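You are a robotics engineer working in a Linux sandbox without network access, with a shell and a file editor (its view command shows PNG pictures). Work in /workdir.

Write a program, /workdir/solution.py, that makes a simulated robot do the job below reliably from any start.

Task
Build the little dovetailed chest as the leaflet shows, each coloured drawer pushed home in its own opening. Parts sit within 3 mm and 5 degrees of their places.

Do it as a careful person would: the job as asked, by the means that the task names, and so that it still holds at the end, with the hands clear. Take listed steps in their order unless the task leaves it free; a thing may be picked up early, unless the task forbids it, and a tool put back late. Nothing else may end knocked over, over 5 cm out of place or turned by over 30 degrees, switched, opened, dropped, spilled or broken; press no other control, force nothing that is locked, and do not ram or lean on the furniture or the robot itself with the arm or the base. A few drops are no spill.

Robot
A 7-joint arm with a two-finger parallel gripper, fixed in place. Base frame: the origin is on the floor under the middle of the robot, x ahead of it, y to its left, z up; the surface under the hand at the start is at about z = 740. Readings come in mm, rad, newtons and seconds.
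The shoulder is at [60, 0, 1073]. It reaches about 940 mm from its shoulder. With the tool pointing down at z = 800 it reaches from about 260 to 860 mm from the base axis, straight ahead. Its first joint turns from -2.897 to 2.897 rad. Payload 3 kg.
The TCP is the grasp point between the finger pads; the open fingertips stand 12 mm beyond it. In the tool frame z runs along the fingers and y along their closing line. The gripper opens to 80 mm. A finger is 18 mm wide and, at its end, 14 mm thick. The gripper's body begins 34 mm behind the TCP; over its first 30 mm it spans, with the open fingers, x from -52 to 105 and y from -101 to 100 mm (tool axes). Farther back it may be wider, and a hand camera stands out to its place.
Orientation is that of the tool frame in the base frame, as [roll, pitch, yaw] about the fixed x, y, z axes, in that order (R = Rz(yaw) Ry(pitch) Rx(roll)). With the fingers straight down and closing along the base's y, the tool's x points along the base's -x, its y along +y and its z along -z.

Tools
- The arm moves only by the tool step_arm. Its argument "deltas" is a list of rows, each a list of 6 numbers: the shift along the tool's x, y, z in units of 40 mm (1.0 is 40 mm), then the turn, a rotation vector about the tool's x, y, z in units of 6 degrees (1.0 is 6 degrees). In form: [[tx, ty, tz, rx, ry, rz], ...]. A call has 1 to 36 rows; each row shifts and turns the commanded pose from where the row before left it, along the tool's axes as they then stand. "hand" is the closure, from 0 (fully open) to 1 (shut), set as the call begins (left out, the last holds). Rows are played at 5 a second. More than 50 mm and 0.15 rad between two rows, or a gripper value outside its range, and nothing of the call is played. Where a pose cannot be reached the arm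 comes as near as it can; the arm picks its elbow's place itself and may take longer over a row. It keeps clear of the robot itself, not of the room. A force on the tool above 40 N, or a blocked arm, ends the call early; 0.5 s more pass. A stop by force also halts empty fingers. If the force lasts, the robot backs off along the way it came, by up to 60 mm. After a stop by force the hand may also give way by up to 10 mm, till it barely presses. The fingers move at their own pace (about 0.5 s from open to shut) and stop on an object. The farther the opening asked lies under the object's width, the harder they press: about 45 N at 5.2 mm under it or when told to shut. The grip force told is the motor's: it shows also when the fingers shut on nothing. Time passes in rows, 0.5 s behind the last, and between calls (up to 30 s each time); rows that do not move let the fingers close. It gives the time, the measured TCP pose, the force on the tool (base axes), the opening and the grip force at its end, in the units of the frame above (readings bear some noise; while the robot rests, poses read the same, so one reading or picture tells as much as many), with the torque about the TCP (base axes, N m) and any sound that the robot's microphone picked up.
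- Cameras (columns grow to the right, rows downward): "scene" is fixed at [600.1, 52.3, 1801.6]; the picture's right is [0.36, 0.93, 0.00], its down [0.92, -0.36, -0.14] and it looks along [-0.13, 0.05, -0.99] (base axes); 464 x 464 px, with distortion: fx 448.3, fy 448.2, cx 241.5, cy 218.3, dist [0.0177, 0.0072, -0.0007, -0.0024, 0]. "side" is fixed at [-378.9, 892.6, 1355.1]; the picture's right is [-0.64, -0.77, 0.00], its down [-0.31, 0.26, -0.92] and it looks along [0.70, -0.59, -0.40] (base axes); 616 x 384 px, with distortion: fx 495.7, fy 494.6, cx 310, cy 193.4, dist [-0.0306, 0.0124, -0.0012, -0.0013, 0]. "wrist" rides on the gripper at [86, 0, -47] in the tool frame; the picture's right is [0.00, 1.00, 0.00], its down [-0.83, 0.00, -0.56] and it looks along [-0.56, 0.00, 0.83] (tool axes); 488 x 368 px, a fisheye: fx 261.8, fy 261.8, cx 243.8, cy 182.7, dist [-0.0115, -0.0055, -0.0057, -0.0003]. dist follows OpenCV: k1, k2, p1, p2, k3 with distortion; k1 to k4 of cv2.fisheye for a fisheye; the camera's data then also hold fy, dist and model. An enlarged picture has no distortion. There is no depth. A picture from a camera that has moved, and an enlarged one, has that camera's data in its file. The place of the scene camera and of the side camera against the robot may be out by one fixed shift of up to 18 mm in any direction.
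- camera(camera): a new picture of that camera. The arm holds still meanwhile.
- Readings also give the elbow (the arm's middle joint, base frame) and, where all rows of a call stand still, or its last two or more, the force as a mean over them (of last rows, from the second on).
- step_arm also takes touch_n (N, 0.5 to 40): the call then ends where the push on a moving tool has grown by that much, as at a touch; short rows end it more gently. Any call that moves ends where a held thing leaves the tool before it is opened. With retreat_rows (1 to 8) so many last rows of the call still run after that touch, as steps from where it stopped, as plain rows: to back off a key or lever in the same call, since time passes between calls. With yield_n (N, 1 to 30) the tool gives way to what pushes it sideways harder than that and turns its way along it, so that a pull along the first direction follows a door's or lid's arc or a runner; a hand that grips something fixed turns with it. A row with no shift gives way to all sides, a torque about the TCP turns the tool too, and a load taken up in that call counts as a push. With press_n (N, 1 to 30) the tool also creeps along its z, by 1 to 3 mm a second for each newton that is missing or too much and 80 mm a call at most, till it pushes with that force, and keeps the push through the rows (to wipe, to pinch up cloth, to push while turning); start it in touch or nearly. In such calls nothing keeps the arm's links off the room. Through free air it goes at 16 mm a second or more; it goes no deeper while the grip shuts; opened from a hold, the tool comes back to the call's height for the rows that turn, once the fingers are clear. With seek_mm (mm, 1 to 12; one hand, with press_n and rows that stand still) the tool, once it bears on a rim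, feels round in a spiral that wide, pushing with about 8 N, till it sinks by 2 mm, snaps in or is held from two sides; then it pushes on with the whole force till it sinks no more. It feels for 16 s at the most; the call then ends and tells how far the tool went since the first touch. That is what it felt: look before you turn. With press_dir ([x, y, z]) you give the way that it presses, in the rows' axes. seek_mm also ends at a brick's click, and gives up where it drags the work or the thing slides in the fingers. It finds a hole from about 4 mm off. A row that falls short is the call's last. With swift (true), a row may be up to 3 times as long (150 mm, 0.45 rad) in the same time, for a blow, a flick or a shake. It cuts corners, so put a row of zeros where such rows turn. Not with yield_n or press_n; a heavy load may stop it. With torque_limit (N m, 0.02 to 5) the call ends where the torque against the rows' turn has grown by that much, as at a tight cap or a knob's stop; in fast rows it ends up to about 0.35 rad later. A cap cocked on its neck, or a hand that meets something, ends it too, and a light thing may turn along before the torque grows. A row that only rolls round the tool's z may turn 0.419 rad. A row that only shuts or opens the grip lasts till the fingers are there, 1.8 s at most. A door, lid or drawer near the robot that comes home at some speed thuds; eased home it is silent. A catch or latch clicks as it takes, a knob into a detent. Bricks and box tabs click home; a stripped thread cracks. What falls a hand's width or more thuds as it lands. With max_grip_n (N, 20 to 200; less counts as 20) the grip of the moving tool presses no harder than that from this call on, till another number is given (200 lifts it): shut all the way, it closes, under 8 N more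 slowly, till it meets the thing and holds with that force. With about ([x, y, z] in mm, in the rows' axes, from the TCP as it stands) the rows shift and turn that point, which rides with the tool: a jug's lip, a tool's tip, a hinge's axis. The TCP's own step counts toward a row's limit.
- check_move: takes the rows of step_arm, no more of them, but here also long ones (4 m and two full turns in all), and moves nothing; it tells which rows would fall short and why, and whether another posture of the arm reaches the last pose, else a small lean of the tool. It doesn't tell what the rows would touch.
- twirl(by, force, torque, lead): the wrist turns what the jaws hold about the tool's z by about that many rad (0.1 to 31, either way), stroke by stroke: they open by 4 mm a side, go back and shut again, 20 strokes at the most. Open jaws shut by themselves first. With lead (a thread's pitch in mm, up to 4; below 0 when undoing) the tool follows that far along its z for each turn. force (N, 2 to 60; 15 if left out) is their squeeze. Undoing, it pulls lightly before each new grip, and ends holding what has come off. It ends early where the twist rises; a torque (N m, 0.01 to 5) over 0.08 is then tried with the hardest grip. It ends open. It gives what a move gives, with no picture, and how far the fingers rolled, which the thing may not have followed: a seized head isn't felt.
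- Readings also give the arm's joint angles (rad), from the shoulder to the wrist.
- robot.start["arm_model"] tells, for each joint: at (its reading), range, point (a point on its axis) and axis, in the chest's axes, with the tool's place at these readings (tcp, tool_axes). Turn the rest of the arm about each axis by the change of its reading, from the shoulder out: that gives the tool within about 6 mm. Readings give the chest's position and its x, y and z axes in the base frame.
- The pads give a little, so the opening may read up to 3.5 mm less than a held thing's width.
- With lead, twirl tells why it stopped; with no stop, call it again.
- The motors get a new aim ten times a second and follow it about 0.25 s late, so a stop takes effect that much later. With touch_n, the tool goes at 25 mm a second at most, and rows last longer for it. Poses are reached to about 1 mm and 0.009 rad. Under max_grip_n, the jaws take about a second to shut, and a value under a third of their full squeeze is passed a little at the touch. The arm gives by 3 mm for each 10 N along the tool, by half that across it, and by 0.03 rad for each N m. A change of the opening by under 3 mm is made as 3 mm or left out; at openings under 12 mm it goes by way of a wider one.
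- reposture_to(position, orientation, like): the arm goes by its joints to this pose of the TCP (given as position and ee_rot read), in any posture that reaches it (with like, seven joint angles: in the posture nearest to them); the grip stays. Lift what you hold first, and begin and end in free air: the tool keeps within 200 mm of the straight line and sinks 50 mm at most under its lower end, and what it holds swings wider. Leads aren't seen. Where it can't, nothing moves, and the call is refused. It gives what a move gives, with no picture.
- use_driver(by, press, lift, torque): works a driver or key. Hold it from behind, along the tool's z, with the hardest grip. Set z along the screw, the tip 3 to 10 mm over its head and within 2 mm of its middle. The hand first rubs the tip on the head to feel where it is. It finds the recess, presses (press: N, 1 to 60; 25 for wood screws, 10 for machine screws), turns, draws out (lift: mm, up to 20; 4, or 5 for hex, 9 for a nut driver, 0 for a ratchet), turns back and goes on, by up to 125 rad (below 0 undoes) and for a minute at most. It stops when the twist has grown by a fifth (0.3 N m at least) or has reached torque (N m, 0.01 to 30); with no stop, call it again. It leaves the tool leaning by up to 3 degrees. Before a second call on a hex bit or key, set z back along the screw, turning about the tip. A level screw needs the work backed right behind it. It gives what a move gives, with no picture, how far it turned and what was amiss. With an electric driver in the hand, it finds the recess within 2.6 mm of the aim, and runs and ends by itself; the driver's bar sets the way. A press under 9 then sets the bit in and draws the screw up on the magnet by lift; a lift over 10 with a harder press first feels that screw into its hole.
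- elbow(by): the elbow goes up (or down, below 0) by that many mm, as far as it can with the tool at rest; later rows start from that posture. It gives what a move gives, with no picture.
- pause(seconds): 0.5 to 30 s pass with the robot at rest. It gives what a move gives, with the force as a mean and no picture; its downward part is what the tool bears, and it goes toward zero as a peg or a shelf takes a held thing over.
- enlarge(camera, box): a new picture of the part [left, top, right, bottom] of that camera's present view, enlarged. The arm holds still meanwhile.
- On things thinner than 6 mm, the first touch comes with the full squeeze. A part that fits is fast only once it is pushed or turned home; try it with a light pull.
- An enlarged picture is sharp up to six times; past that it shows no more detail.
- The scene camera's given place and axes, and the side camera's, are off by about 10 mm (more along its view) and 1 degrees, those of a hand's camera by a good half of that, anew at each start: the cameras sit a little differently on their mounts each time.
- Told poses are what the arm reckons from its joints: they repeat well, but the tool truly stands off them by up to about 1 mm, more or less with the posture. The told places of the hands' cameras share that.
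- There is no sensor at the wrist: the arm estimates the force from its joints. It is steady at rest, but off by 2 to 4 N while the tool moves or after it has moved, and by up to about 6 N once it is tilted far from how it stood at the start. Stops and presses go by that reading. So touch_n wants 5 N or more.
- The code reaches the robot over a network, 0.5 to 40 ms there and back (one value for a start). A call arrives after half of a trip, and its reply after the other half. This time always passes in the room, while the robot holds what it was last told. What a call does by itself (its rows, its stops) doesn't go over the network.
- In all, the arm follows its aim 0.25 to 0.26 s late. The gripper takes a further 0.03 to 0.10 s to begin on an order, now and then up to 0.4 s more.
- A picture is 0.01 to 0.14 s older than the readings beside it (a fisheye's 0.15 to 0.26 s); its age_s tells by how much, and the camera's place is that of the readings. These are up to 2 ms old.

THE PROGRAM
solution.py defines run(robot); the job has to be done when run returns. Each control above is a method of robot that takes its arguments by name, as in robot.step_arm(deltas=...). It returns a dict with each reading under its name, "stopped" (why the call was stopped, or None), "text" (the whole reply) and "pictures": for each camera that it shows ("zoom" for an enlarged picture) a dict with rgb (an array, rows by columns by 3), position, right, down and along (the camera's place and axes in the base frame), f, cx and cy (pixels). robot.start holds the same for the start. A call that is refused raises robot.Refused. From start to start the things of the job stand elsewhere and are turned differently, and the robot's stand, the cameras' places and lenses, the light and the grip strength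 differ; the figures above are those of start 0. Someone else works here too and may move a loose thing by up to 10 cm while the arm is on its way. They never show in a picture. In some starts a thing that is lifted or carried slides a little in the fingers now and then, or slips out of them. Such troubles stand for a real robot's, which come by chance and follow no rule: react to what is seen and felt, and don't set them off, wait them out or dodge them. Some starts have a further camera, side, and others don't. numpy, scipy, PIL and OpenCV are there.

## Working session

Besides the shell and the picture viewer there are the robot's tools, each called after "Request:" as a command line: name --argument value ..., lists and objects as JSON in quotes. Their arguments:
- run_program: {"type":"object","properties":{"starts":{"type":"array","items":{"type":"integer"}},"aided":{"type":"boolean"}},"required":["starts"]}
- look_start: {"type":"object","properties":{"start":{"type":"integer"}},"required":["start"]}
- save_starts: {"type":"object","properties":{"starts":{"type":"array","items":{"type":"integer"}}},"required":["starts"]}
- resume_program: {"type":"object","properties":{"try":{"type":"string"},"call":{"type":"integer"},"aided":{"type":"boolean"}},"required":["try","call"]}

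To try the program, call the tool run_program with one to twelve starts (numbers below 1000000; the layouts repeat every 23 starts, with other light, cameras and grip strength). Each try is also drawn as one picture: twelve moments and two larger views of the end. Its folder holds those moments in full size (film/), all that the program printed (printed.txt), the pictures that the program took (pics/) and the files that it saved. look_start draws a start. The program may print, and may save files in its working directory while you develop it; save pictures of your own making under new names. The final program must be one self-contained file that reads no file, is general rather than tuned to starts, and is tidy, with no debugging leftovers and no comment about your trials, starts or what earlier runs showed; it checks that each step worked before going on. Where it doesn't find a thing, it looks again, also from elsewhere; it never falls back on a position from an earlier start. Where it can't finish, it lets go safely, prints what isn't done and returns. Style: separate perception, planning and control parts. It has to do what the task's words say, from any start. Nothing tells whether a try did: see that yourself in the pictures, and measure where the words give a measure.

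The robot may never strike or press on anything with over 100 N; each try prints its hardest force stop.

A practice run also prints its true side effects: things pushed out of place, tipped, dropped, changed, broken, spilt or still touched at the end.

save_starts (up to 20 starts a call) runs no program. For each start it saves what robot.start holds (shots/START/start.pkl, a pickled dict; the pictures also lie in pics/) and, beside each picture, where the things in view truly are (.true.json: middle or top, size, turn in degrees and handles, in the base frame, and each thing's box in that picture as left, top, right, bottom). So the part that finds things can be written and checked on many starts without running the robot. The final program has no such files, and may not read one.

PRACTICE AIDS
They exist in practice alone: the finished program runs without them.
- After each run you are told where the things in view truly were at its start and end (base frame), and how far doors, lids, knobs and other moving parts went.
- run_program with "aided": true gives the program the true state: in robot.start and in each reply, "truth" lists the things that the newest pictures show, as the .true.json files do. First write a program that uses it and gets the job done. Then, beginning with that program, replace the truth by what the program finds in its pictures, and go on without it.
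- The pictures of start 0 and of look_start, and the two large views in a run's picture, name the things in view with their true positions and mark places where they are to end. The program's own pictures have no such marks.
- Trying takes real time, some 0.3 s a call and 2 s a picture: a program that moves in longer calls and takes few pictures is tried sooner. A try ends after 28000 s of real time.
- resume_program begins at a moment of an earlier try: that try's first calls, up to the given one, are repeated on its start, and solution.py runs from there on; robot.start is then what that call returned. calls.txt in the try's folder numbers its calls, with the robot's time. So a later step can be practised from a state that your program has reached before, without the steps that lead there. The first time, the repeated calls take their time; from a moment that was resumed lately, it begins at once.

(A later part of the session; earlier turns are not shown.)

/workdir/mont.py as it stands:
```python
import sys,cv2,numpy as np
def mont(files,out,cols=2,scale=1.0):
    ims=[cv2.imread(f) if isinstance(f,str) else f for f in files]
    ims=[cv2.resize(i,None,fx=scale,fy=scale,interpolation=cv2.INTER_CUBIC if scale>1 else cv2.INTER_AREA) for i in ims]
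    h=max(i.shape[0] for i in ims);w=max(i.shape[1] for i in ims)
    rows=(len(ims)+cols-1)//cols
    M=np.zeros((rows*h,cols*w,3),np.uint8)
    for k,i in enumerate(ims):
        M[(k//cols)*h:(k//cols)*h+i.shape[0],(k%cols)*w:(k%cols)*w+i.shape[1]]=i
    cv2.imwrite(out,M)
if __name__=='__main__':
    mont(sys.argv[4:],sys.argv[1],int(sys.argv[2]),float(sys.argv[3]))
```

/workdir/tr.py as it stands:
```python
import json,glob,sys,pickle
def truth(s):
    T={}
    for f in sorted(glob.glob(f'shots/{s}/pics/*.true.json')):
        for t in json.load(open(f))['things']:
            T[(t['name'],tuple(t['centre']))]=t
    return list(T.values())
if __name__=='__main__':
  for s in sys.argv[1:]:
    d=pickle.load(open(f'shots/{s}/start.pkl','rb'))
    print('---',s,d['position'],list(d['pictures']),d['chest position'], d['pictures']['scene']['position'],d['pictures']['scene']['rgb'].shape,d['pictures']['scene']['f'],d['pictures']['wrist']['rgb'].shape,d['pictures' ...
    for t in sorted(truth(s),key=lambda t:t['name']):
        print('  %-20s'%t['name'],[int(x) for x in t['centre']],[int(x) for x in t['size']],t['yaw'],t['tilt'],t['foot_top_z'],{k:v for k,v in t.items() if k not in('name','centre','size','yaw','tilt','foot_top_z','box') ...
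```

```bash
cd /workdir; cat src/h_*.py src/k_*.py
```

```text
# ======================================================================================
# Planning: room, grasps and ways
# ======================================================================================

FAR = 40.0


def distance_between(first, first_pose, second, second_pose):
    """The gap between two volumes (never too large, FAR at the most)."""
    least = FAR
    if np.linalg.norm(first_pose[:3, 3] - second_pose[:3, 3]) < first.radius + second.radius + FAR:
        relative = inv(second_pose) @ first_pose
        for one, other, pose in ((first, second, relative), (second, first, inv(relative))):
            points = moved(pose, one.wire)
            points = points[((points > other.low - least) & (points < other.high + least)).all(1)]
            if len(points):
                least = min(least, other.distance(points).min())
    return least


def room_for(volume, pose, obstacles):
    """The gap between a volume and the nearest obstacle."""
    return min([FAR] + [distance_between(volume, pose, body.shape, body.pose) for body in obstacles])


def lowest(volume, pose):
    return moved(pose, volume.corners)[:, 2].min()


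def hand_room(tool, gap, obstacles):
    hand = hand_volume(round(gap))
    return min(room_for(hand, tool, obstacles), lowest(hand, tool) - TABLE)


@dataclass(frozen=True, eq=False)
class Grasp:
    tool: np.ndarray      # in the part's frame
    width: float
    cost: float

    @property
    def opening(self):
        return min(self.width + 14, 80)


def _grasps(shape, width, closing, points, leans):
    """Grasps from above at these points, closing along x or y, for all the shape's symmetries."""
    grasps = []
    for point, lean, flip in itertools.product(points, leans, (0, 180)):
        tool = shift(*point[:3]) @ tool_down(90 if closing == "x" else 0, lean) @ rz(flip)
        grasp = Grasp(tool, width, point[3] + abs(lean) / 10)
        if distance_between(hand_volume(grasp.opening), tool, shape, np.eye(4)) > 1.8:
            grasps.append(grasp)
    return grasps


@lru_cache(maxsize=None)
def grasps_of(shape):
    """All ways to hold the shape, the best first."""
    fan = (0, 10, -10, 20, -20, 30, -30)
    if shape is SIDE:
        points = [(0, 0, 26, 0), (0, 0, 32, 1.5), *((0, y, 28, 2) for y in (-20, 20)),
                  *((0, y, 28, 3) for y in (-35, 35))]
        grasps = _grasps(shape, 12, "x", points, fan)
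        grasps += [Grasp(rx(180) @ g.tool @ rz(180), g.width, g.cost) for g in grasps]
    elif shape is BACK:
        grasps = _grasps(shape, 6, "y", [(0, 0, 26, 0), (-25, 0, 26, 2), (25, 0, 26, 2)], fan)
    elif shape is DIVIDER:
        points = [(0, -37, 12, 0), (0, -33, 12, 0.2), (0, -41, 11, 1.2)]
        grasps = [g for g in _grasps(shape, 6, "x", points, (37, 42, 50, 58)) if g.tool[1, 0] > 0]
        grasps += _grasps(shape, 6, "x", [(0, 0, 8, 0)], fan)
    elif shape is SHELF:
        grasps = _grasps(shape, 6, "x", [(0, 0, 8, 0), (0, -20, 8, 2)], fan[:5])
    elif shape is TOP:
        grasps = _grasps(shape, 14, "y", [(0, 0, 9.5, 0), (0, 0, 12, 0.5)], fan[:5])
    else:
        grasps = [Grasp(g.tool, g.width, abs(tilt_of(g.tool) - 18) / 10)
                  for g in _grasps(shape, 56, "x", [(0, -23, 11, 0)], (18, 24, 12, 6))]
        grasps += _grasps(shape, 56, "x", [(0, 0, 8, 1)], fan[:5])
        grasps += _grasps(shape, 4, "y", [(0, 46, 11, 3)], fan)
    grasps = [Grasp(s @ g.tool, g.width, g.cost) for g in grasps for s in shape.symmetries]
    return sorted(grasps, key=lambda grasp: grasp.cost)


@dataclass(frozen=True)
class Joint:
    """How a part goes into the chest: along `way` (in the base's frame) by `depth`.

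    `tips` are the ends of its leading edge, from the middle of the seated part.
    """
    way: tuple
    depth: float
    tips: tuple

    def out(self, distance):
        """The shift that takes a seated part this far back out."""
        return frame(-distance * np.array(self.way, float))


DOWN, INWARD = (0, 0, -1), (0, 1, 0)
JOINTS = {
    SIDE: Joint(DOWN, 11.7, ((0, -22, -51.7), (0, 22, -51.7))),
    BACK: Joint(DOWN, 80.0, ((-62, 0, -39.8), (62, 0, -39.8))),
    DIVIDER: Joint(DOWN, 4.6, ((0, -35, -20.6), (0, 35, -20.6))),
    SHELF: Joint(INWARD, 81.8, ((-62, 40.9, -18.3), (62, 40.9, -18.3))),
    TOP: Joint(DOWN, 11.7, ((-66, 0, -17.5), (66, 0, -17.5))),
    DRAWER: Joint(INWARD, 82.0, ((-28, 48, -18), (28, 48, 18))),
}
# The parts to the left and to the right between which a part goes.
NEIGHBOURS = {
    "back": ("left side", "right side"), "shelf": ("left side", "right side"),
    "top": ("left side", "right side"), "red": ("left side", "divider"),
    "yellow": ("divider", "right side"), "blue": ("left side", "shelf"), "green": ("shelf", "right side"),
}
STANDOFF = 25.0
BACKOFF = 45.0
STAGING_COST = 2.5
RESITING_COST = 6.0


def seat_of(name, world):
    """A part's place in the base's frame, allowing for the play of its neighbours."""
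    shape, seat = PARTS[name]
    if name not in NEIGHBOURS:
        return seat
    joint = JOINTS[shape]
    mouths = moved(joint.out(joint.depth), seat[:3, 3] + joint.tips)
    left, right = (moved(world[other].local @ inv(PARTS[other][1]), mouth) - mouth
                   for other, mouth in zip(NEIGHBOURS[name], mouths))
    x, y, _ = (left + right) / 2
    if joint.way == INWARD:
        return shift(x) @ seat
    turn = np.degrees((right - left)[1] / (mouths[1] - mouths[0])[0])
    return shift(x, y) @ about(seat[:3, 3], rz(turn)) @ seat


def backed(tool, distance=BACKOFF):
    return tool @ shift(0, 0, -distance)


def lifted(tool, height):
    return shift(0, 0, height) @ tool


def is_free(tools, gap, obstacles, margin):
    return all(hand_room(tool, gap, obstacles) > margin for tool in tools)


def parts_before(name):
    """The chest as it stands, at the origin, when this part is due."""
    names = list(PARTS)[:max(3, list(PARTS).index(name))]
    return [Body(other, *PARTS[other]) for other in names if other != name]


def clears_chest(name, tool, gap, margin):
    hand = hand_volume(round(gap))
    return room_for(hand, tool, parts_before(name)) > margin and lowest(hand, tool) > BASE.low[2] + 5


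@lru_cache(maxsize=None)
def release_gap(name, grasp):
    """How far from home the part is let go to keep the hand off the chest; None if that fails."""
    shape, seat = PARTS[name]
    joint, tool = JOINTS[shape], seat @ grasp.tool
    if tool[2, 2] > -0.45 or (joint.way == INWARD and tool[1, 0] > 0):
        return None
    for short in np.arange(20, 55, 2.0) if shape is DRAWER else [0.0]:
        tools = [joint.out(d) @ tool for d in np.linspace(short, joint.depth, 4)]
        tools += [backed(tools[0], d) for d in (20, BACKOFF)]
        if all(clears_chest(name, t, grasp.opening, 3.5 if short else 2.0) for t in tools):
            return short
    return None


@lru_cache(maxsize=None)
def pushes_of(name):
    """Tool poses, in the base's frame, with the shut fingers on the knob of a drawer that is home."""
    knob = frame(moved(PARTS[name][1], (0, -48, -2)))
    tools = [knob @ tool_down(90, lean) @ shift(9, 0, -12) for lean in (20, 15, 24, 28, 33)]
    tools += [knob @ tool_down(90, lean) @ shift(9, 0, -12) @ rz(180) for lean in (34, 42)]
    return [tool for tool in tools if clears_chest(name, tool, 0, 2.5)]


class Planner:
    """Chooses grasps, the chest's place, places to look from, and ways through the air."""

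    def __init__(self, kinematics, world):
        self.arm, self.world = kinematics, world

    def reaches(self, poses, spare=0.0):
        """Whether the arm can go through these poses in one posture."""
        joints = self.arm.posture(poses[0])
        for pose in poses[1:]:
            if joints is None or self.arm.margin(joints) <= spare:
                return False
            joints = self.arm.follow(joints, pose)
        return joints is not None and self.arm.margin(joints) > spare

    def run_length(self, tools, gap, obstacles):
        """Through how many of these poses the hand can go in one stroke."""
        joints = self.arm.posture(tools[0])
        for count, tool in enumerate(tools):
            joints = None if joints is None else self.arm.follow(joints, tool)
            if joints is None or self.arm.margin(joints) <= 0 or hand_room(tool, gap, obstacles) < 6:
                return count
        return len(tools)

    def can_pick(self, body, grasp, obstacles, spare=0.0):
        tool = body.pose @ grasp.tool
        poses = [tool, backed(tool, 20), backed(tool), lifted(tool, 30)]
        return (tool[2, 2] < -0.45 and is_free(poses, grasp.opening, obstacles, 2.5 + spare / 2)
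                and self.reaches(poses, spare / 100))

    def can_insert(self, name, grasp, base, obstacles, spare=0.0):
        shape, seat = PARTS[name]
        joint, short = JOINTS[shape], release_gap(name, grasp)
        if short is None:
            return False
        parts = [base @ joint.out(d) @ seat for d in np.linspace(joint.depth + STANDOFF, short, 3)]
        poses = [part @ grasp.tool for part in parts]
        poses.append(backed(poses[-1]))
        return (all(room_for(shape, part, obstacles) > 3 + spare for part in parts)
                and is_free(poses, grasp.opening, obstacles, 4 + spare) and self.reaches(poses, spare / 100))

    def push_for(self, name, base, obstacles, spare=0.0):
        """A pose from `pushes_of` with which the arm can push the drawer in, or None."""
        for tool in pushes_of(name):
            poses = [base @ shift(0, -d, 0) @ tool for d in (0, 35, 70)]
            poses.append(lifted(poses[-1], 30))
            if is_free(poses, 0, obstacles, 4 + spare) and self.reaches(poses, spare / 100):
                return tool
        return None

    def grasp_for(self, body, joints):
        """The best grasp that serves both to pick the body up and to put it in its place."""
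        world, found = self.world, []
        base, obstacles = world["base"].pose, world.others(body, *world.chest)
        for grasp in grasps_of(body.shape):
            if found and grasp.cost > found[0][1].cost + 0.3:
                break
            if self.can_pick(body, grasp, world.others(body)) and self.can_insert(body.name, grasp, base, obstacles):
                tools = body.pose @ grasp.tool, base @ PARTS[body.name][1] @ grasp.tool
                rolls = [joints, *(self.arm.posture(tool) for tool in tools)]
                found.append((abs(np.diff([r[6] for r in rolls if r is not None])).sum(), grasp))
        return min(found, key=lambda entry: entry[0])[1] if found else None

    def sliding_way(self, site):
        """Poses through which the chest can slide and turn to `site`, or None."""
        start, obstacles = self.world["base"].pose, self.world.others(*self.world.chest)
        need = min(8.0, room_for(BASE, start, obstacles) - 0.5)
        step = site[:3, 3] - start[:3, 3]
        turn = wrapped(heading(site[:, 0]) - heading(start[:, 0]))
        slides = np.linspace(0, 1, 2 + int(np.linalg.norm(step) / 10))
        for angle, when in itertools.product((turn, turn - 360 * np.sign(turn)), (1.0, 0.5, 0.0)):
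            turns = np.linspace(0, angle, 2 + int(abs(angle) / 6))
            stages = ([(s, 0) for s in slides if s < when] + [(when, t) for t in turns]
                      + [(s, angle) for s in slides if s > when])
            way = [frame(s * step) @ start @ rz(t) for s, t in stages]
            if all(room_for(BASE, pose, obstacles) > need for pose in way):
                return way
        return None

    def on_known_bench(self):
        """A test of whether points lie among the things that stand on the bench."""
        known = [o for o in self.world.others() if o.name in FIXTURES or o.name == "base"]
        sides = ConvexHull(np.vstack([moved(o.pose, o.shape.corners)[:, :2] for o in known])).equations
        return lambda points: (points[:, :2] @ sides[:, :2].T + sides[:, 2]).max() < 25

    def staging_for(self, body):
        """A grasp, and a pose to set the body down in, from which it can then be fitted."""
        world, shape = self.world, body.shape
        base, others, is_on_bench = world["base"].pose, world.others(body), self.on_known_bench()
        beside = world.others(body, *world.chest)
        boards = [o for o in others if o.name.endswith("board")]
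        firsts = [g for g in grasps_of(shape) if self.can_pick(body, g, others)][:8]
        wanted = [g for g in grasps_of(shape) if self.can_insert(body.name, g, base, beside)][:2]
        middle = moved(base, (0, -170, 0))
        steps = np.arange(-300, 301, 30.0)
        for x, y in sorted(itertools.product(steps, steps), key=lambda step: np.hypot(*step)):
            for turn in (0, 30, -30, 60, -60, 90, -90, 135, -135, 180) if firsts and wanted else ():
                pose = rz(turn) @ base @ PARTS[body.name][1]
                pose[:3, 3] = middle + (x, y, 0)
                pose = on_bench(shape, pose)
                under = [b for b in boards if b.shape.distance(moved(inv(b.pose), moved(pose, shape.corners) * [1, 1, 0] + b.pose[2, 3] * UP)).max() < 0]
                pose = lifted(pose, BOARD_THICKNESS * len(under))
                if (not is_on_bench(moved(pose, shape.corners))
                        or room_for(shape, pose, [o for o in others if o not in under]) < 12):
                    continue
                staged = Body(body.name, shape, pose)
                if any(self.can_pick(staged, g, others, 10.0) for g in wanted):
                    for grasp in firsts:
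                        if self.can_pick(staged, grasp, others, 6.0):
                            return grasp, pose
        return None, None

    def sites(self):
        """Free poses for the chest near the present one, with the cost of getting there."""
        world, is_on_bench = self.world, self.on_known_bench()
        base, obstacles = world["base"].pose, world.others(*world.chest)
        steps = np.arange(-120, 121, 30.0)
        moves = [(np.hypot(x, y) / 40 + abs(turn) / 150, x, y, turn)
                 for x, y, turn in itertools.product(steps, steps, np.arange(-165, 181, 15))]
        for cost, x, y, turn in sorted(moves):
            site = shift(x, y) @ base @ rz(turn)
            if cost == 0 or (is_on_bench(moved(site, BASE.corners)) and room_for(BASE, site, obstacles) > 12):
                yield cost, site

    def way_to_site(self, names):
        """The chest's way to a near pose at which these parts can be fitted in turn, or None."""
        world, needs = self.world, []
        for count, name in enumerate(names, 1):
            obstacles = [o for o in world.others(*world.chest) if o.name not in names[:count]]
            grasps = grasps_of(world[name].shape)
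            picks = list(itertools.islice((g for g in grasps if self.can_pick(world[name], g, obstacles)), 24))
            needs.append((name, [g for g in grasps if release_gap(name, g) is not None][:6], picks, obstacles))

        def extra_cost(site, name, inserts, picks, obstacles):
            if name in DRAWERS and self.push_for(name, site, obstacles, 6.0) is None:
                return np.inf
            chest = [Body(part.name, part.shape, site @ part.pose) for part in parts_before(name)]
            pose, direct, staged = world[name].pose, [g for g in picks if release_gap(name, g) is not None], False
            for grasp in direct + picks:
                if is_free([pose @ grasp.tool, backed(pose @ grasp.tool)], grasp.opening, chest, 10):
                    staged = True
                    if grasp not in direct:
                        break
                    if self.can_insert(name, grasp, site, obstacles, 6.0):
                        return min(grasp.cost - direct[0].cost, STAGING_COST)
            if staged and any(self.can_insert(name, g, site, obstacles, 6.0) for g in inserts):
                return STAGING_COST * bool(direct)
            return np.inf

        best, way = np.inf, None
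        for cost, site in self.sites():
            if cost > best - 0.5:
                break
            for need in needs:
                later = names.index(need[0])
                cost += min(extra_cost(site, *need), RESITING_COST * (1 + 1 / later) if later else np.inf)
                if cost >= best:
                    needs.insert(0, needs.pop([n is need for n in needs].index(True)))
                    break
            else:
                found = [] if np.allclose(site, world["base"].pose) else self.sliding_way(site)
                if found is not None:
                    best, way = cost, found
        log("site cost", best)  #dev
        return way

    def can_fit_here(self, name):
        world = self.world
        base, obstacles = world["base"].pose, world.others(world[name], *world.chest)
        return (any(self.can_insert(name, grasp, base, obstacles) for grasp in grasps_of(world[name].shape))
                and (name not in DRAWERS or self.push_for(name, base, obstacles) is not None))

    def viewpoint(self, target, yaws, distance, mount, gap, lean):
        """A free tool pose from which the camera looks at `target` along one of the yaws."""
        obstacles = self.world.others()
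        for farther, yaw, more in itertools.product((0, 50), yaws, (0, 15, -15, 30, -30)):
            tool = tool_down(yaw, lean + more)
            camera = tool @ mount
            tool[:3, 3] = target - (distance + farther) * camera[:3, 2] - camera[:3, 3]
            if hand_room(tool, gap, obstacles) > 25 and self.arm.posture(tool) is not None:
                return tool
        return None

    def route(self, start, joints, goal, gap):
        """Tool poses that lead from `start` to `goal` without touching anything, or None."""
        obstacles, load = self.world.others(), self.world.load

        def room(tool):
            carried = FAR if load is None else room_for(load.shape, tool @ load.pose, obstacles)
            return min(hand_room(tool, gap, obstacles), carried)

        def hang(tool):
            bottom = lowest(hand_volume(round(gap)), tool)
            return tool[2, 3] - min(bottom, lowest(load.shape, tool @ load.pose) if load else bottom)

        distance, angle = gap_between(start, goal)
        ceiling = max(moved(o.pose, o.shape.corners)[:, 2].max() for o in obstacles
                      if o.name != "leaflet") + 25 if len(obstacles) > 3 else TABLE + 150
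        floors = [ceiling, ceiling + 50, ceiling + 110, ceiling + 170]
        if distance < 130 and angle < 70:
            floors.insert(0, 0)
        ends = np.array([start[:3, 3], goal[:3, 3]])
        slack = np.array([room(start), room(goal)]) - 2.0
        for floor in floors:
            height = floor + max(hang(start), hang(goal))
            up, first = self._raised(start, height, lambda pose: self.arm.follow(joints, pose))
            over, last = self._raised(goal, height, self.arm.posture)
            if first is None or last is None:
                continue
            count = 1 + int(max(abs(last - first).max() / 0.14, gap_between(up, over)[0] / 42))
            swing = [self.arm.chain(first + (last - first) * k / count)[0] for k in range(1, count)]
            way = [up, *swing, over, goal]
            checks = [blend(a, b, part) for a, b in zip([start] + way, way) for part in (0.5, 1.0)]
            needs = [min(20, (slack + 0.2 * np.linalg.norm(ends - pose[:3, 3], axis=1)).min())
                     for pose in checks]
            if all(room(pose) > need for pose, need in zip(checks, needs)):
                return way
        return None

    @staticmethod
    def _raised(pose, height, solve):
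        """The pose lifted towards `height` as far as the arm reaches, with its joints."""
        for part in (1.0, 0.6, 0.3, 0.0):
            higher = lifted(pose, part * max(0.0, height - pose[2, 3]))
            joints = solve(higher)
            if joints is not None:
                break
        return higher, joints


# ======================================================================================
# Control
# ======================================================================================

class Trouble(Exception):
    """A step did not go as planned."""


class Lost(Trouble):
    """A part is not where it was taken to be."""


class Arm:
    """Moves the tool through poses given in the base frame, and works the fingers.

    Rows count from the commanded pose, `aim`; the tool settles within about 1 mm of it.
    """

    def __init__(self, robot):
        self.robot, self.at_rest = robot, True
        self.random = np.random.default_rng(0)
        self._note(robot.start)
        self.aim = self.pose

    def _note(self, reply):
        self.pose = frame(reply["position"])
        self.pose[:3, :3] = Rotation.from_euler("xyz", reply["ee_rot"]).as_matrix()
        self.joints = np.array(reply["joint angles"], float)
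        self.force = np.array(reply["contact_force"], float)
        self.gap, self.stopped = reply["finger_gap"], reply["stopped"]
        self.text = reply["text"]  #dev

    def glide(self, poses, step=48.0, rest=0, **options):
        """Go through the poses in rows of `step` mm at most; False if the robot stopped early."""
        rows, aims = [], [self.aim]
        for goal in poses:
            start = aims[-1]
            distance, angle = gap_between(start, goal)
            count = int(np.ceil(max(distance / step, angle / 8.4) - 1e-4))
            aims += [blend(start, goal, (k + 1) / count) for k in range(count)]
        aims += aims[-1:] * (rest if len(aims) > 1 else max(rest, 1))
        for before, after in zip(aims, aims[1:]):
            six = twist(inv(before) @ after)
            rows.append([*(six[:3] / 40).tolist(), *(np.degrees(six[3:]) / 6).tolist()])
        for first in range(0, len(rows), 36):
            self._note(self.robot.step_arm(deltas=rows[first:first + 36], **options))
            self.aim = aims[min(first + 36, len(rows))]
            if self.stopped or "press_n" in options or not self.is_at(self.aim, 6.0):
                self.aim = self.pose
                break
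        self.at_rest = rest >= 2 and not self.stopped
        return not self.stopped

    def reach(self, poses, **options):
        """As `glide` through free air, but it is trouble if the tool does not arrive."""
        if not (self.glide(poses, **options) and self.is_at(poses[-1], 6.0)):
            raise Trouble(self.stopped or "the arm fell short")
        self.relearn_aim()

    def relearn_aim(self):
        """With the tool free, its measured pose tells where the aim truly is."""
        distance, angle = gap_between(self.aim, self.pose)
        self.aim = blend(self.aim, self.pose, 0.8 if distance > 1.3 or angle > 0.7 else 0.3)

    def nudge(self, vector, **options):
        """Shift the aim by a vector, and nothing else."""
        return self.glide([frame(vector) @ self.aim], **options)

    def is_at(self, goal, within=4.0):
        distance, angle = gap_between(self.pose, goal)
        return distance < within and angle < 2.5

    def steady(self):
        if not self.at_rest:
            self.glide([], rest=2)

    def repose(self, goal, joints):
        self._note(self.robot.reposture_to(
            position=goal[:3, 3].tolist(), like=joints.tolist(),
            orientation=Rotation.from_matrix(goal[:3, :3]).as_euler("xyz").tolist()))
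        self.aim, self.at_rest = self.pose, False

    def fingers(self, gap):
        self.glide([], hand=float(np.clip(1 - gap / 80, 0, 1)))

    def line_up(self, goal, tips, tolerances, tries=25):
        """Bring the points `tips` (tool frame) to where they would be with the tool at `goal`.

        `tolerances` are vectors, each the inverse of the miss allowed in its direction. The arm
        moves in coarse steps, so it is tried with slightly different aims till one lands well.
        """
        middle = tips.mean(0)
        for attempt in range(tries):
            miss = abs((moved(self.pose, tips) - moved(goal, tips)) @ tolerances.T).max()
            if miss < 1 + attempt / tries:
                break
            dither = self.random.normal(size=6) * np.r_[[0.15] * 3, [np.radians(0.2)] * 3]
            self.reach([goal @ about(middle, untwist(dither * bool(attempt)))], step=6.0)
        log("line up", attempt, miss)  #dev
        return miss
```

```bash
cd /workdir; cat src/m_*.py src/p_*.py
```

```text
class Mover:
    """Takes the hand, and what it holds, through the air."""

    def __init__(self, arm, planner):
        self.arm, self.planner = arm, planner

    def travel(self, goal):
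        arm = self.arm
        for _ in range(3):
            way = self.planner.route(arm.pose, arm.joints, goal, arm.gap)
            if way is None:
                raise Trouble("there is no free way")
            if not arm.glide(way, rest=2):
                raise Trouble(arm.stopped)
            if arm.is_at(goal, 6.0):
                arm.relearn_aim()
                return
            log("fell short", gap_between(arm.pose, goal), arm.joints)  #dev
            self.untangle()
        raise Trouble("the arm fell short")

    def untangle(self):
        """Bring the arm back to its usual posture, high over the bench."""
        arm, kinematics = self.arm, self.planner.arm
        bearing = kinematics.bearing(arm.pose[:3, 3])
        home = shift(*kinematics.shoulder[:2], 0) @ rz(bearing) @ shift(450, 0, TABLE + 400) @ tool_down(45)
        arm.glide([lifted(arm.pose, max(0.0, home[2, 3] - arm.pose[2, 3]))])
        arm.repose(home, kinematics.posture(home))


# ======================================================================================
# Looking round
# ======================================================================================

SEARCH_ORDER = ("leaflet", "base", "top", *DRAWERS, "right side", "left side", "shelf", "back",
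                "divider", "carcase board", "drawer board")
STATIONS = ((-36, 560), (-18, 680), (0, 560), (18, 680), (36, 560))
# Yaw from the arm's own direction, distance and lean.
CALIBRATION_VIEWS = ((-90, 210, 0), (-20, 300, -28), (50, 220, 22), (115, 200, -25), (180, 260, 5))


def extent(body):
    return moved(body.pose, body.shape.corners)


class Scout:
    """Moves the camera about to find things and keeps the world up to date."""

    def __init__(self, robot, mover, eye, world):
        self.mover, self.eye, self.world = mover, eye, world
        self.arm, self.planner = mover.arm, mover.planner
        self.shoulder = self.planner.arm.shoulder
        scene = robot.start["pictures"]["scene"]
        origin, along = np.array(scene["position"]), np.array(scene["along"])
        self.middle = self.planner.arm.bearing(origin + along * (TABLE - origin[2]) / along[2])
        self.centre = moved(shift(*self.shoulder[:2], 0) @ rz(self.middle), (560, 0, TABLE))

    def overview(self, stations):
        """Wide views from high up, at these bearings (from the bench's middle) and reaches."""
        start = self.planner.arm.bearing(self.arm.pose[:3, 3]) - self.middle
        views = []
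        for bearing, reach in sorted(stations, reverse=bool(start > 0)):
            self.mover.travel(shift(*self.shoulder[:2], 0) @ rz(self.middle + bearing)
                              @ shift(reach, 0, TABLE + 405) @ tool_down(0, -15))
            views.append(self.eye.window(np.array([0.0, -0.2]), 0.68))
        return views

    def find(self, names, views, centre, reach):
        """Search the views for these things, each in what the others leave unexplained."""
        world = self.world
        known = {name: world.bodies.pop(name, None) for name in names}
        clues = self.eye.clues(views)
        for name in names:
            for clue in clues:
                clue.cover([body for body in world.bodies.values() if not body.name.endswith("board")])
            body = known[name] or Body(name, PARTS[name][0] if name in PARTS else FIXTURES[name], np.eye(4))
            poses, scores = sweep(body, clues, centre, reach, [np.eye(4)])
            log("find", name, scores[:3], poses[:1, :3, 3])  #dev
            if len(poses):
                world.set_loose(body, poses[0])
                world.bodies[name] = body

    def survey(self):
        """Find everything on the bench, and how the camera sits on the hand."""
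        world = self.world
        self.arm.glide([lifted(self.arm.pose, max(0.0, TABLE + 360 - self.arm.pose[2, 3]))])
        views = self.overview(STATIONS)
        self.eye.tint = bench_tint(views)
        self.find(SEARCH_ORDER[:2], views, self.centre, 520)
        base = world["base"]
        radial = self.planner.arm.bearing(base.pose[:3, 3])
        near = [self.look_at(base, [radial + yaw, radial + yaw + 20, radial + yaw - 20], distance, 25, lean)
                for yaw, distance, lean in CALIBRATION_VIEWS]
        if not calibrate(self.eye, world, near, views):
            raise Trouble("the base was not made out")
        self.find([name for name in SEARCH_ORDER if name != "base"], views, self.centre, 640)
        parts = [body for body in world.others(base) if body.name in PARTS]
        fit_edges(views, parts, (), (4, 3, 2, 2))
        for body in parts:
            world.set_loose(body, body.pose)
            if body.shape in (SIDE, BACK, DIVIDER):
                world.add_rack(body)
        show("survey", views, world.others())  #dev
        show("calib", near, [base])  #dev

    def look_at(self, body, yaws, distance=190, margin=14, lean=0):
        """Go to where the camera looks at the body along one of the yaws, and take a view."""
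        tool = self.planner.viewpoint(body.pose[:3, 3], yaws, distance, self.eye.mount.local, self.arm.gap, lean)
        if tool is None:
            raise Trouble(f"there is no place to look at the {body.name} from")
        self.mover.travel(tool)
        return self.eye.look(extent(body), margin)

    def easy_first(self, body, yaws):
        """The yaws in the order of how little the wrist has to turn for them."""
        radial = self.planner.arm.bearing(body.pose[:3, 3])
        present = -np.degrees(self.arm.joints[6])
        return sorted(yaws, key=lambda yaw: abs(wrapped(yaw - radial - 45) + 45 - present))

    def locate(self, body):
        """Look closely at a loose body and correct its pose; gives the views."""
        broad = heading(body.pose[:, 0 if body.shape in (SIDE, DIVIDER, SHELF) else 1])
        views = []
        for facing in ((0,), (180,)) if body.shape is SIDE else ((0, 180),):
            yaws = [broad + way + slant for way in facing for slant in (25, -25, 50, -50)]
            views.append(self.look_at(body, self.easy_first(body, yaws)))
            others = self.world.others(body)
            best_fit(body, guesses_near(body, views, self.eye, others, 5), views, others, self.world)
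            lead = tell_apart(body, views, others, self.world)
            log("locate", body.name, support(body, views[-1:], others), lead, six(body.pose))  #dev
            show("locate " + body.name, views[-1:], [body])  #dev
            if support(body, views[-1:], others) < SEEN:
                raise Lost(f"the {body.name} is not where it was")
        return views

    def seek(self, name):
        """Look for a thing that is not where it was: first near by, then all over the bench."""
        world = self.world
        for attempt in range(3):
            if attempt == 0 and name in world.bodies:
                last, reach = world[name], 170
                radial = self.planner.arm.bearing(last.pose[:3, 3])
                views = [self.look_at(last, radial + turn + np.array([0, 30, -30]), 330, reach, -15)
                         for turn in (0, 90)]
                centre = last.pose[:3, 3]
            else:
                views = self.overview([(bearing + 9 * (-1) ** attempt, reach) for bearing, reach in STATIONS])
                centre, reach = self.centre, 640
            self.find([name], views, centre, reach)
            show("seek", views, [world[name]] if name in world.bodies else [])  #dev
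            try:
                if name in world.bodies:
                    return self.locate(world[name])
            except Trouble:
                continue
        raise Trouble(f"the {name} was not found")


# ======================================================================================
# The job
# ======================================================================================

NEAR = 2.5
PROBE = 3.0
PUSH_PROBE = 7.0
HOPS = [(0, 0)] + [(radius * np.cos(angle), radius * np.sin(angle))
                   for radius, count in ((0.5, 4), (0.9, 8))
                   for angle in np.arange(count) * 2 * np.pi / count]


class Builder:
    """Fits the parts one by one, looking before and after each step."""

    def __init__(self, robot):
        self.arm, self.world = Arm(robot), World()
        self.planner = Planner(Kinematics(robot.start), self.world)
        self.eye = Eye(robot, self.arm)
        self.mover = Mover(self.arm, self.planner)
        self.scout = Scout(robot, self.mover, self.eye, self.world)

    # ---------------------------------------------------------------- picking and placing

    def grip(self, body, grasp, view):
        """Close the fingers on the body from the place of the view."""
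        tool = view.told(body.pose @ grasp.tool)
        self.arm.reach([backed(tool, 24)], step=24)
        self.arm.reach([tool], step=6, touch_n=10)
        self.arm.fingers(0)
        log("grip", body.name, self.arm.gap, self.arm.force)  #dev
        if not grasp.width - 4.5 < self.arm.gap < grasp.width + 1.5:
            self.let_go(grasp)
            raise Trouble(f"the fingers missed the {body.name}")

    def let_go(self, grasp):
        self.arm.fingers(grasp.opening)
        self.arm.glide([backed(self.arm.pose)], step=15, rest=2)

    def pick(self, body, grasp, views):
        self.arm.fingers(grasp.opening)
        self.mover.travel(backed(body.pose @ grasp.tool))
        view, others = self.eye.look(extent(body)), self.world.others(body)
        before = body.pose  #dev
        fit_edges([*views, view], [body], others)
        log("hover", body.name, support(body, [view], others), gap_between(before, body.pose))  #dev
        show("hover " + body.name, [view], [body])  #dev
        if support(body, [view], others) < 0.7 * SEEN:
            raise Lost(f"the {body.name} is not where it was")
        self.grip(body, grasp, view)
        self.world.set_held(body, inv(grasp.tool))
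        self.arm.reach([lifted(self.arm.pose, 30)], step=10)

    def set_down(self, body, grasp, pose):
        """Stand the held body on the bench."""
        self.mover.travel(lifted(pose @ inv(body.pose), STANDOFF))
        view = self.eye.look(moved(self.arm.pose @ body.pose, body.shape.corners))
        fit_edges([view], [body], self.world.others())
        log("set down", support(body, [view]), six(body.parent.local))  #dev
        tool = pose @ inv(body.pose)
        self.arm.reach([lifted(tool, 5)], step=10)
        self.arm.glide([lifted(tool, -1.5)], step=2, rest=1)
        self.world.set_loose(body, self.arm.pose @ body.pose)
        self.let_go(grasp)

    # ---------------------------------------------------------------- inserting

    def watch_chest(self, close_up=None, pushes=()):
        """Look at the chest and the held part from where the hand is, and correct their poses."""
        world, load = self.world, self.world.load
        points = [extent(part) for part in world.chest]
        points += [moved(self.arm.pose @ load.pose, load.shape.corners)] if load else []
        views = [self.eye.look(np.vstack(points), 8)]
        if close_up is not None:
            views.append(self.eye.look(close_up, 12))
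            views[1].tool = views[0].tool
        shares = follow_chest(views, self.eye, world, pushes)
        for part in world.chest[1:]:
            if part.name not in DRAWERS:
                part.prior = blend(PARTS[part.name][1], part.local, 0.6)
        bodies = world.chest + ([load] if load else [])  #dev
        log("watch", shares, six(world["base"].pose)[[0, 1, 2, 5]], six(load.parent.local) if load else "")  #dev
        show("watch", views, bodies)  #dev
        return views[0]

    def aim(self, body, pushes=()):
        """Look at the held part and at the mouth of its joint."""
        shape, seat = PARTS[body.name]
        joint, base = JOINTS[shape], self.world["base"]
        mouth = moved(base.pose @ joint.out(joint.depth), seat[:3, 3] + joint.tips)
        return self.watch_chest(np.vstack([mouth, moved(self.arm.pose @ body.pose, shape.corners)]), pushes)

    def pushed_poses(self, body, distance):
        """Where the chest may be after a push on this part's place by up to this distance."""
        x = PARTS[body.name][1][0, 3]
        return [self.world["base"].pose @ about((x, -46, 0), shift(0, part * distance) @ rz(part * turn))
                for part in (0.5, 1.0) for turn in {0.0, distance * x / 70}]

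    def tool_for(self, body, view, out, aside=(0, 0, 0)):
        """The tool pose that holds the part `out` mm from home, and so far aside."""
        place = frame(aside) @ JOINTS[body.shape].out(out) @ seat_of(body.name, self.world)
        return view.told(self.world["base"].pose @ place @ inv(body.pose))

    def offset(self, body, view):
        """Where the held part's leading tips are, from their places, in the base's frame."""
        seat = seat_of(body.name, self.world)
        tips = moved(inv(seat), seat[:3, 3] + JOINTS[body.shape].tips)
        return moved(inv(self.world["base"].pose) @ view.pose_of(body), tips) - moved(seat, tips)

    def enter(self, body):
        """Bring the held part's leading edge into its joint."""
        arm, joint, seat = self.arm, JOINTS[body.shape], PARTS[body.name][1]
        view = self.aim(body)
        arm.reach([self.tool_for(body, view, joint.depth + 2 * NEAR)], step=10)
        for hop in HOPS:
            view = self.aim(body)
            axes = self.world["base"].pose[:3, :3]
            way, tips = axes @ joint.way, moved(body.pose @ inv(seat), seat[:3, 3] + joint.tips)
            aside = (*hop, 0) if joint.way == DOWN else (hop[0], 0, hop[1])
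            goal = self.tool_for(body, view, joint.depth + NEAR, aside)
            arm.line_up(goal, tips, (axes / np.where(joint.way, 1.0, 0.3)).T)
            start, aim = arm.pose, arm.aim
            log("lined", hop, ((moved(start, tips) - moved(goal, tips)) @ axes).ravel())  #dev
            probe = PROBE if joint.way == DOWN else PUSH_PROBE
            arm.nudge((NEAR + probe) * way, step=1.5, rest=2)
            short = NEAR + probe - (arm.pose - start)[:3, 3] @ way
            log("probe", short, ((moved(arm.pose, tips) - moved(goal, tips)) @ axes).ravel(), arm.force @ axes)  #dev
            if joint.way == DOWN and short > 1.4:
                arm.glide([], rest=3, press_n=8, seek_mm=2.5, press_dir=(way @ arm.pose[:3, :3]).tolist())
            view = self.aim(body, self.pushed_poses(body, probe) if joint.way == INWARD else ())
            left = -(self.offset(body, view) @ joint.way).min()
            log("entered", joint.depth - left, self.offset(body, view).ravel())  #dev
            if left < joint.depth - probe / 2:
                return view
            arm.glide([frame(-NEAR * way) @ aim], step=4.0)
        raise Trouble(f"the {body.name} does not go in")

    def slide_home(self, body, view, short):
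        """Move the entered part on till it is `short` mm from home."""
        arm, joint, pressed = self.arm, JOINTS[body.shape], False
        for _ in range(8):
            left = -(self.offset(body, view) @ joint.way).mean() - short
            log("slide", left, self.offset(body, view).mean(0), arm.force)  #dev
            if left < (1.5 if pressed else 0.3):
                return
            pressed = left < 40
            arm.glide([self.tool_for(body, view, short + (-1.2 if pressed else left - 35))],
                      step=4.0, rest=2, touch_n=12)
            view = self.aim(body)
        raise Trouble(f"the {body.name} does not go home")

    def insert(self, body, grasp):
        joint, short = JOINTS[body.shape], release_gap(body.name, grasp)
        seat = self.world["base"].pose @ joint.out(joint.depth + STANDOFF) @ PARTS[body.name][1]
        self.mover.travel(seat @ inv(body.pose))
        self.slide_home(body, self.enter(body), short)
        self.world.set_seated(body)
        body.local = joint.out(short) @ body.local
        self.let_go(grasp)
        self.inspect(body)

    def inspect(self, body, pushes=()):
        """Look at a part that sits in the chest; gives how far it is from home along its way."""
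        joint, seat = JOINTS[body.shape], PARTS[body.name][1]
        along = abs(np.array(joint.way))
        body.expect(body.local, np.add(SEATED, np.r_[2.0 * along, 1.0 * (1 - along)]))
        self.watch_chest(extent(body), pushes)
        log("inspect", body.name, six(inv(seat) @ body.local))  #dev
        body.expect(body.local if body.name in DRAWERS else seat, SEATED)
        return (seat - body.local)[:3, 3] @ joint.way

    def push_home(self, body):
        """Push a drawer in by its knob."""
        world, arm = self.world, self.arm
        base, seat = world["base"], PARTS[body.name][1]
        tool = self.planner.push_for(body.name, base.pose, world.others(*world.chest))
        if tool is None:
            raise Trouble(f"the {body.name} drawer cannot be reached")
        out = seat[1, 3] - body.local[1, 3]
        arm.fingers(0)
        self.mover.travel(base.pose @ shift(0, -out - 10, 0) @ tool)
        arm.glide([base.pose @ shift(0, 1.8, 0) @ tool], step=4.0, rest=1, touch_n=15)
        log("pushed", arm.force, six(inv(base.pose @ tool) @ arm.pose))  #dev
        arm.glide([base.pose @ shift(0, -25, 0) @ tool, base.pose @ shift(0, -45, 30) @ tool], step=20)
        arm.fingers(80)
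        body.local = seat
        self.face_chest()
        self.inspect(body, self.pushed_poses(body, 2.0))

    # ---------------------------------------------------------------- moving the chest

    def move_chest(self, way):
        """Slide the chest along the bench by a part that sits in it."""
        world, planner, arm = self.world, self.planner, self.arm
        base = world["base"]
        while way:
            handle = world["top"] if world["top"].parent is base else world.chest[1]
            obstacles = world.others(*world.chest)
            best, count = None, 0
            for grasp in grasps_of(handle.shape):
                if count == len(way) or grasp.cost > 2:
                    break
                if planner.can_pick(handle, grasp, world.others(handle)):
                    tools = [pose @ handle.local @ grasp.tool for pose in way]
                    reached = planner.run_length(tools, grasp.opening, obstacles)
                    best, count = (grasp, reached) if reached > count else (best, count)
            log("move chest", len(way), count)  #dev
            if count < min(2, len(way)):
                raise Trouble("the chest cannot be moved")
            arm.fingers(best.opening)
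            self.mover.travel(backed(handle.pose @ best.tool))
            self.grip(handle, best, self.watch_chest())
            hold = inv(base.pose) @ arm.pose
            arm.glide([lifted(pose @ hold, 0.8) for pose in way[:count]], step=20, rest=2)
            log("moved", arm.force, arm.joints)  #dev
            world.set_loose(base, on_bench(BASE, arm.pose @ inv(hold)))
            self.let_go(best)
            self.watch_chest(pushes=[base.pose])
            way = way[count - 1:] if count < len(way) else []

    # ---------------------------------------------------------------- the steps

    def face_chest(self):
        base = self.world["base"].pose
        yaws = heading(base[:, 1]) + np.array([0, 20, -20, 40, -40])
        tool = self.planner.viewpoint(moved(base, (0, -46, 45)), yaws, 190, self.eye.mount.local, self.arm.gap, 10)
        if tool is None:
            raise Trouble("there is no place to look at the chest from")
        self.mover.travel(tool)

    def fetch(self, body):
        """Pick the part up so that it can be fitted, setting it down on the way if need be."""
        for _ in range(3):
            try:
                views = self.scout.locate(body)
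            except Lost:
                views = self.scout.seek(body.name)
            grasp = self.planner.grasp_for(body, self.arm.joints)
            if grasp is not None:
                log("grasp", body.name, grasp.cost, grasp.tool[:3, 3], tilt_of(grasp.tool))  #dev
                self.pick(body, grasp, views)
                return grasp
            grasp, pose = self.planner.staging_for(body)
            log("stage", body.name, grasp and six(pose))  #dev
            if grasp is None:
                break
            self.pick(body, grasp, views)
            self.set_down(body, grasp, pose)
        raise Trouble(f"the {body.name} cannot be gripped")

    def fit(self, todo):
        """Fit the first of the parts that are still to do."""
        world, name = self.world, todo[0]
        if len(world.chest) == 2 or (len(world.chest) > 2 and not self.planner.can_fit_here(name)):
            way = self.planner.way_to_site(todo)
            log("site", way and six(way[-1]))  #dev
            self.move_chest(way)
        if name in ("shelf", "red"):
            self.face_chest()
            self.watch_chest()
        body = world[name]
        self.insert(body, self.fetch(body))
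        if name in DRAWERS:
            self.push_home(body)

    def name_sides(self):
        """The sides are alike; which is the right one follows from the way up that it stands."""
        sides = [self.world["right side"], self.world["left side"]]
        for side in sides:
            self.scout.locate(side)
        sides.sort(key=lambda side: -side.pose[2, 2])
        for side, name in zip(sides, ("right side", "left side")):
            side.name, self.world.bodies[name] = name, side

    def still_to_do(self):
        world = self.world
        todo = [name for name in PARTS if world[name] not in world.chest]
        if len(world.chest) == 1:
            grasps = [self.planner.grasp_for(world[name], self.arm.joints) for name in todo[:2]]
            if grasps[0] is None or (grasps[1] is not None and grasps[1].cost < grasps[0].cost):
                todo[:2] = todo[1::-1]
        return todo

    def build(self):
        world = self.world
        if not world.bodies:
            self.scout.survey()
            self.name_sides()
        troubles = 0
        while todo := self.still_to_do():
            checkpoint(self)  #dev
            try:
                self.fit(todo)
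            except Trouble as trouble:
                log("TROUBLE", trouble)  #dev
                troubles += 1
                if troubles > 3 or world.load:
                    raise


def run(robot):
    Builder(robot).build()
```

```bash
cd /workdir; cat dev/debug.py dev/lib.py
```

```text
# ---------------- development hooks ----------------
import pickle, time, traceback, base64, zlib
np.set_printoptions(precision=2, suppress=True, linewidth=200)
DEV = {"calls": 0, "t": 0.0, "n": 0, "views": [], "cpu": time.process_time(), "truth": {}}


def _fmt(x):
    if isinstance(x, (float, np.floating)):
        return "%.2f" % x
    if isinstance(x, (tuple, list)):
        return "(" + " ".join(_fmt(y) for y in x) + ")"
    return str(x)


def log(*args):
    with open("log.txt", "a") as f:
        print("[%d %.0fs]" % (DEV["calls"], DEV["t"]), *[_fmt(a) for a in args], file=f)


def six(pose):
    t = twist(pose)
    return np.r_[t[:3], np.degrees(t[3:])]


def overlay(view, bodies, others=(), k=2):
    im = cv2.resize(np.clip(view.image, 0, 255).astype(np.uint8)[..., ::-1], None, fx=k, fy=k, interpolation=cv2.INTER_CUBIC)
    for b in bodies:
        if not isinstance(b.shape, Shape):
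            continue
        P = view.pose_of(b); c = view.open_edges(b.shape, P)
        c = c[view.shows(moved(P, b.shape.edge_points[c]), [o for o in (*bodies, *others) if o is not b])]
        if not len(c):
            continue
        e = view.measure(b.shape, P, c, 2); px, o, s = view.pixels(e.points), e.offsets, e.strength
        for u, oo, ss in zip(px, o, s):
            cv2.circle(im, tuple(((u * k + (k - 1) / 2) * 16).astype(int)), 14, (0, 255, 0) if ss > .3 and abs(oo) < 1 else (255, 0, 255), -1, cv2.LINE_AA, 4)
    return im


def show(tag, views, bodies):
    t = time.process_time()
    ims = [overlay(v, bodies) for v in views]
    h = max(i.shape[0] for i in ims)
    im = np.hstack([cv2.copyMakeBorder(i, 0, h - i.shape[0], 0, 0, 0) for i in ims])
    DEV["n"] += 1
    cv2.imwrite("o%03d_%s.jpg" % (DEV["calls"], tag.replace(" ", "_")), im, [1, 88])


class Counted:
    def __init__(self, robot):
        self._robot, self.start, self.Refused = robot, robot.start, robot.Refused

    def __getattr__(self, name):
        def call(**kw):
            DEV["calls"] += 1
            r = getattr(self._robot, name)(**kw)
            DEV["t"] = r.get("t", DEV["t"])
            if r.get("stopped"):
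                log("STOPPED", name, r["stopped"], r.get("contact_force"))
            snd = [l for l in r["text"].splitlines() if "sound" in l.lower() or "heard" in l.lower()]
            if snd:
                log("SOUND", snd)
            if name == "enlarge":
                DEV["zoom"] = r["pictures"]["zoom"]
            if "truth" in r:
                DEV["truth"] = r["truth"]
            return r
        return call


_window = Eye.window


def _logged_window(self, middle, half):
    v = _window(self, middle, half)
    v.call = DEV["calls"]
    z = DEV["zoom"]
    if DEV.get("builder"):
        st = snapshot(DEV["builder"]); del st["start"]
        st.update(tool=self.arm.pose, gap=self.arm.gap, png=cv2.imencode(".png", z["rgb"][..., ::-1])[1], lens={k: z[k] for k in ("f", "cx", "cy")})
        pickle.dump(st, open("v%03d.pkl" % v.call, "wb"))
    return v


Eye.window = _logged_window


def snapshot(builder):
    w = builder.world
    return {"bodies": [(b.name, b.local, b.prior, b.spread, b.held, None if b.parent is None else "base" if not b.held else b.parent.local) for b in w.bodies.values()],
          "racks": [(r.shape.low, r.shape.high, r.pose) for r in w.racks], "mount": (builder.eye.mount.local, builder.eye.mount.prior), "tint": builder.eye.tint,
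          "start": DEV.get("start"), "calls": DEV["calls"]}


def checkpoint(builder):
    log("checkpoint", len(builder.world.chest))
    pickle.dump(snapshot(builder), open("ck%03d.pkl" % DEV["calls"], "wb"))


def restore(builder, st):
    w = builder.world
    for name, local, prior, spread, held, parent in st["bodies"]:
        b = w.bodies[name] = Body(name, PARTS[name][0] if name in PARTS else FIXTURES[name], local)
        b.prior, b.spread, b.held = prior, spread, held
    for name, local, prior, spread, held, parent in st["bodies"]:
        if held:
            w.set_held(w[name], local); w[name].parent.local = parent
        elif parent is not None:
            w[name].parent = w["base"]
    for lo, hi, pose in st["racks"]:
        w.racks.append(Body("rack", Volume([block(lo[0], hi[0], lo[1], hi[1], lo[2], hi[2])]), pose))
    builder.eye.mount.local, builder.eye.mount.prior = st["mount"]
    builder.eye.tint = st["tint"]


RESUME = None
SCRIPT = None


def run(robot):
    robot = Counted(robot)
    st = pickle.loads(zlib.decompress(base64.b64decode(RESUME))) if RESUME else None
    now = robot.start
    if st:
        DEV["calls"] = st["calls"]; robot.start = st["start"]
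    first = robot.start
    DEV["start"] = {k: v for k, v in first.items() if k != "pictures"}
    DEV["start"]["pictures"] = {n: {**p, "rgb": np.zeros_like(p["rgb"])} for n, p in first["pictures"].items()}
    b = DEV["builder"] = Builder(robot)
    if st:
        restore(b, st); b.arm._note(now); b.arm.at_rest = False; b.arm.aim = b.arm.pose
    try:
        SCRIPT(b) if SCRIPT else b.build()
    except Exception:
        log(traceback.format_exc()); print(traceback.format_exc().splitlines()[-1])
    log("cpu", time.process_time() - DEV["cpu"])
import glob,sys,pickle,json,time
sys.path.insert(0,'/workdir')
for _f in sorted(glob.glob('/workdir/src/[a-s]_*.py')):
    exec(compile(open(_f).read(),_f,'exec'))
from tr import truth
from mont import mont
np.set_printoptions(precision=2,suppress=True,linewidth=170)
def start_of(s): return pickle.load(open(f'/workdir/shots/{s}/start.pkl','rb'))
NAMES={'chest base':'base','chest back panel':'back','chest divider':'divider','chest shelf':'shelf','chest top':'top','red brad drawer':'red','yellow brad drawer':'yellow','blue brad drawer':'blue','green brad drawer':'green','chest leaflet':'leaflet'}
def true_bodies(things):
    out={}
    for t in things:
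        n=NAMES.get(t['name'],t['name']);P=shift(*t['centre'])@rz(t['yaw'])
        if n=='chest side':
            n='left side' if t['tilt']>90 else 'right side'
            if t['tilt']>90: P=P@rx(180)
        if n=='carcase board': P[2,3]=745.5
        out[n]=Body(n,PARTS[n][0] if n in PARTS else FIXTURES[n],P);out[n].tilt=t['tilt']%180
    return out
def told_mount(pic,tool):
    C=frame(pic['position']);C[:3,:3]=Rotation.from_matrix(np.array([pic['right'],pic['down'],pic['along']]).T).as_matrix()
    return inv(tool)@C
def survey_of(s):
    st,L=pickle.load(open(glob.glob(f'/workdir/runs/01[23]_start{s}/survey.pkl')[0],'rb'))
    m=Node(told_mount(L[0][1],L[0][0]),(5,5,5,.7,.7,.7))
    return st,[View(z,P,80,m) for P,z in L],m
SURVEYS=list(range(18))+[19,21]
def overlay(view,bodies,others=(),k=2):
    im=cv2.resize(np.clip(view.image,0,255).astype(np.uint8)[...,::-1],None,fx=k,fy=k,interpolation=cv2.INTER_CUBIC)
    for b in bodies:
        P=view.pose_of(b);c=view.open_edges(b.shape,P);c=c[view.shows(moved(P,b.shape.edge_points[c]),[o for o in (*bodies,*others) if o is not b])]
        if not len(c): continue
        pts,px,al=view.lines(b.shape,P,c);o,s,n=view.nearest_edges(px,al,2,np.full(len(c),4.))
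        for u,oo,ss in zip(px,o,s): cv2.circle(im,tuple(((u*k+(k-1)/2)*16).astype(int)),10,(0,255,0) if ss>.3 and abs(oo)<1 else (255,0,255),-1,cv2.LINE_AA,4)
    return im
def plan_view(bodies,K,extra=(),k=.6):
    im=np.full((int(1000*k),int(1500*k),3),255,np.uint8)
    px=lambda p:(np.c_[750-p[:,1],1000-p[:,0]]*k).astype(np.int32)
    cv2.circle(im,tuple(px(K.shoulder[None])[0]),8,(0,0,0),-1)
    col={'red':(0,0,255),'yellow':(0,200,255),'blue':(255,0,0),'green':(0,160,0)}
    for b in bodies:
        for so in b.shape.solids: cv2.polylines(im,[cv2.convexHull(px(moved(b.pose,so.corners)))],True,col.get(b.name,(90,90,90)),1)
        cv2.putText(im,b.name[:5],tuple(px(b.pose[None,:3,3])[0]),0,.35,(0,0,0))
    for v,P in extra:
        for so in v.solids: cv2.polylines(im,[cv2.convexHull(px(moved(P,so.corners)))],True,(255,0,255),1)
    return im
_src=open('/workdir/dev/debug.py').read()
exec(_src[:_src.index('class Counted')]+_src[_src.index('def snapshot'):_src.index('RESUME = None')])
def log(*a): print(*[_fmt(x) for x in a])
def show(*a): pass
class Stub: pass
def load_view(run,call):
    st=pickle.load(open(f'/workdir/runs/{run}/v{call:03d}.pkl','rb'));b=Stub();b.world=World();b.eye=Eye.__new__(Eye);b.eye.mount=Node(np.eye(4),(5,5,5,.7,.7,.7));restore(b,st)
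    v=View({**st['lens'],'rgb':cv2.imdecode(st['png'],1)[...,::-1]},st['tool'],round(st['gap']),b.eye.mount);v.call=call
    return v,b.world,b.eye
def calls_of(run): return sorted(int(f.split('/v')[-1][:-4]) for f in glob.glob(f'/workdir/runs/{run}/v[0-9]*.pkl'))
```

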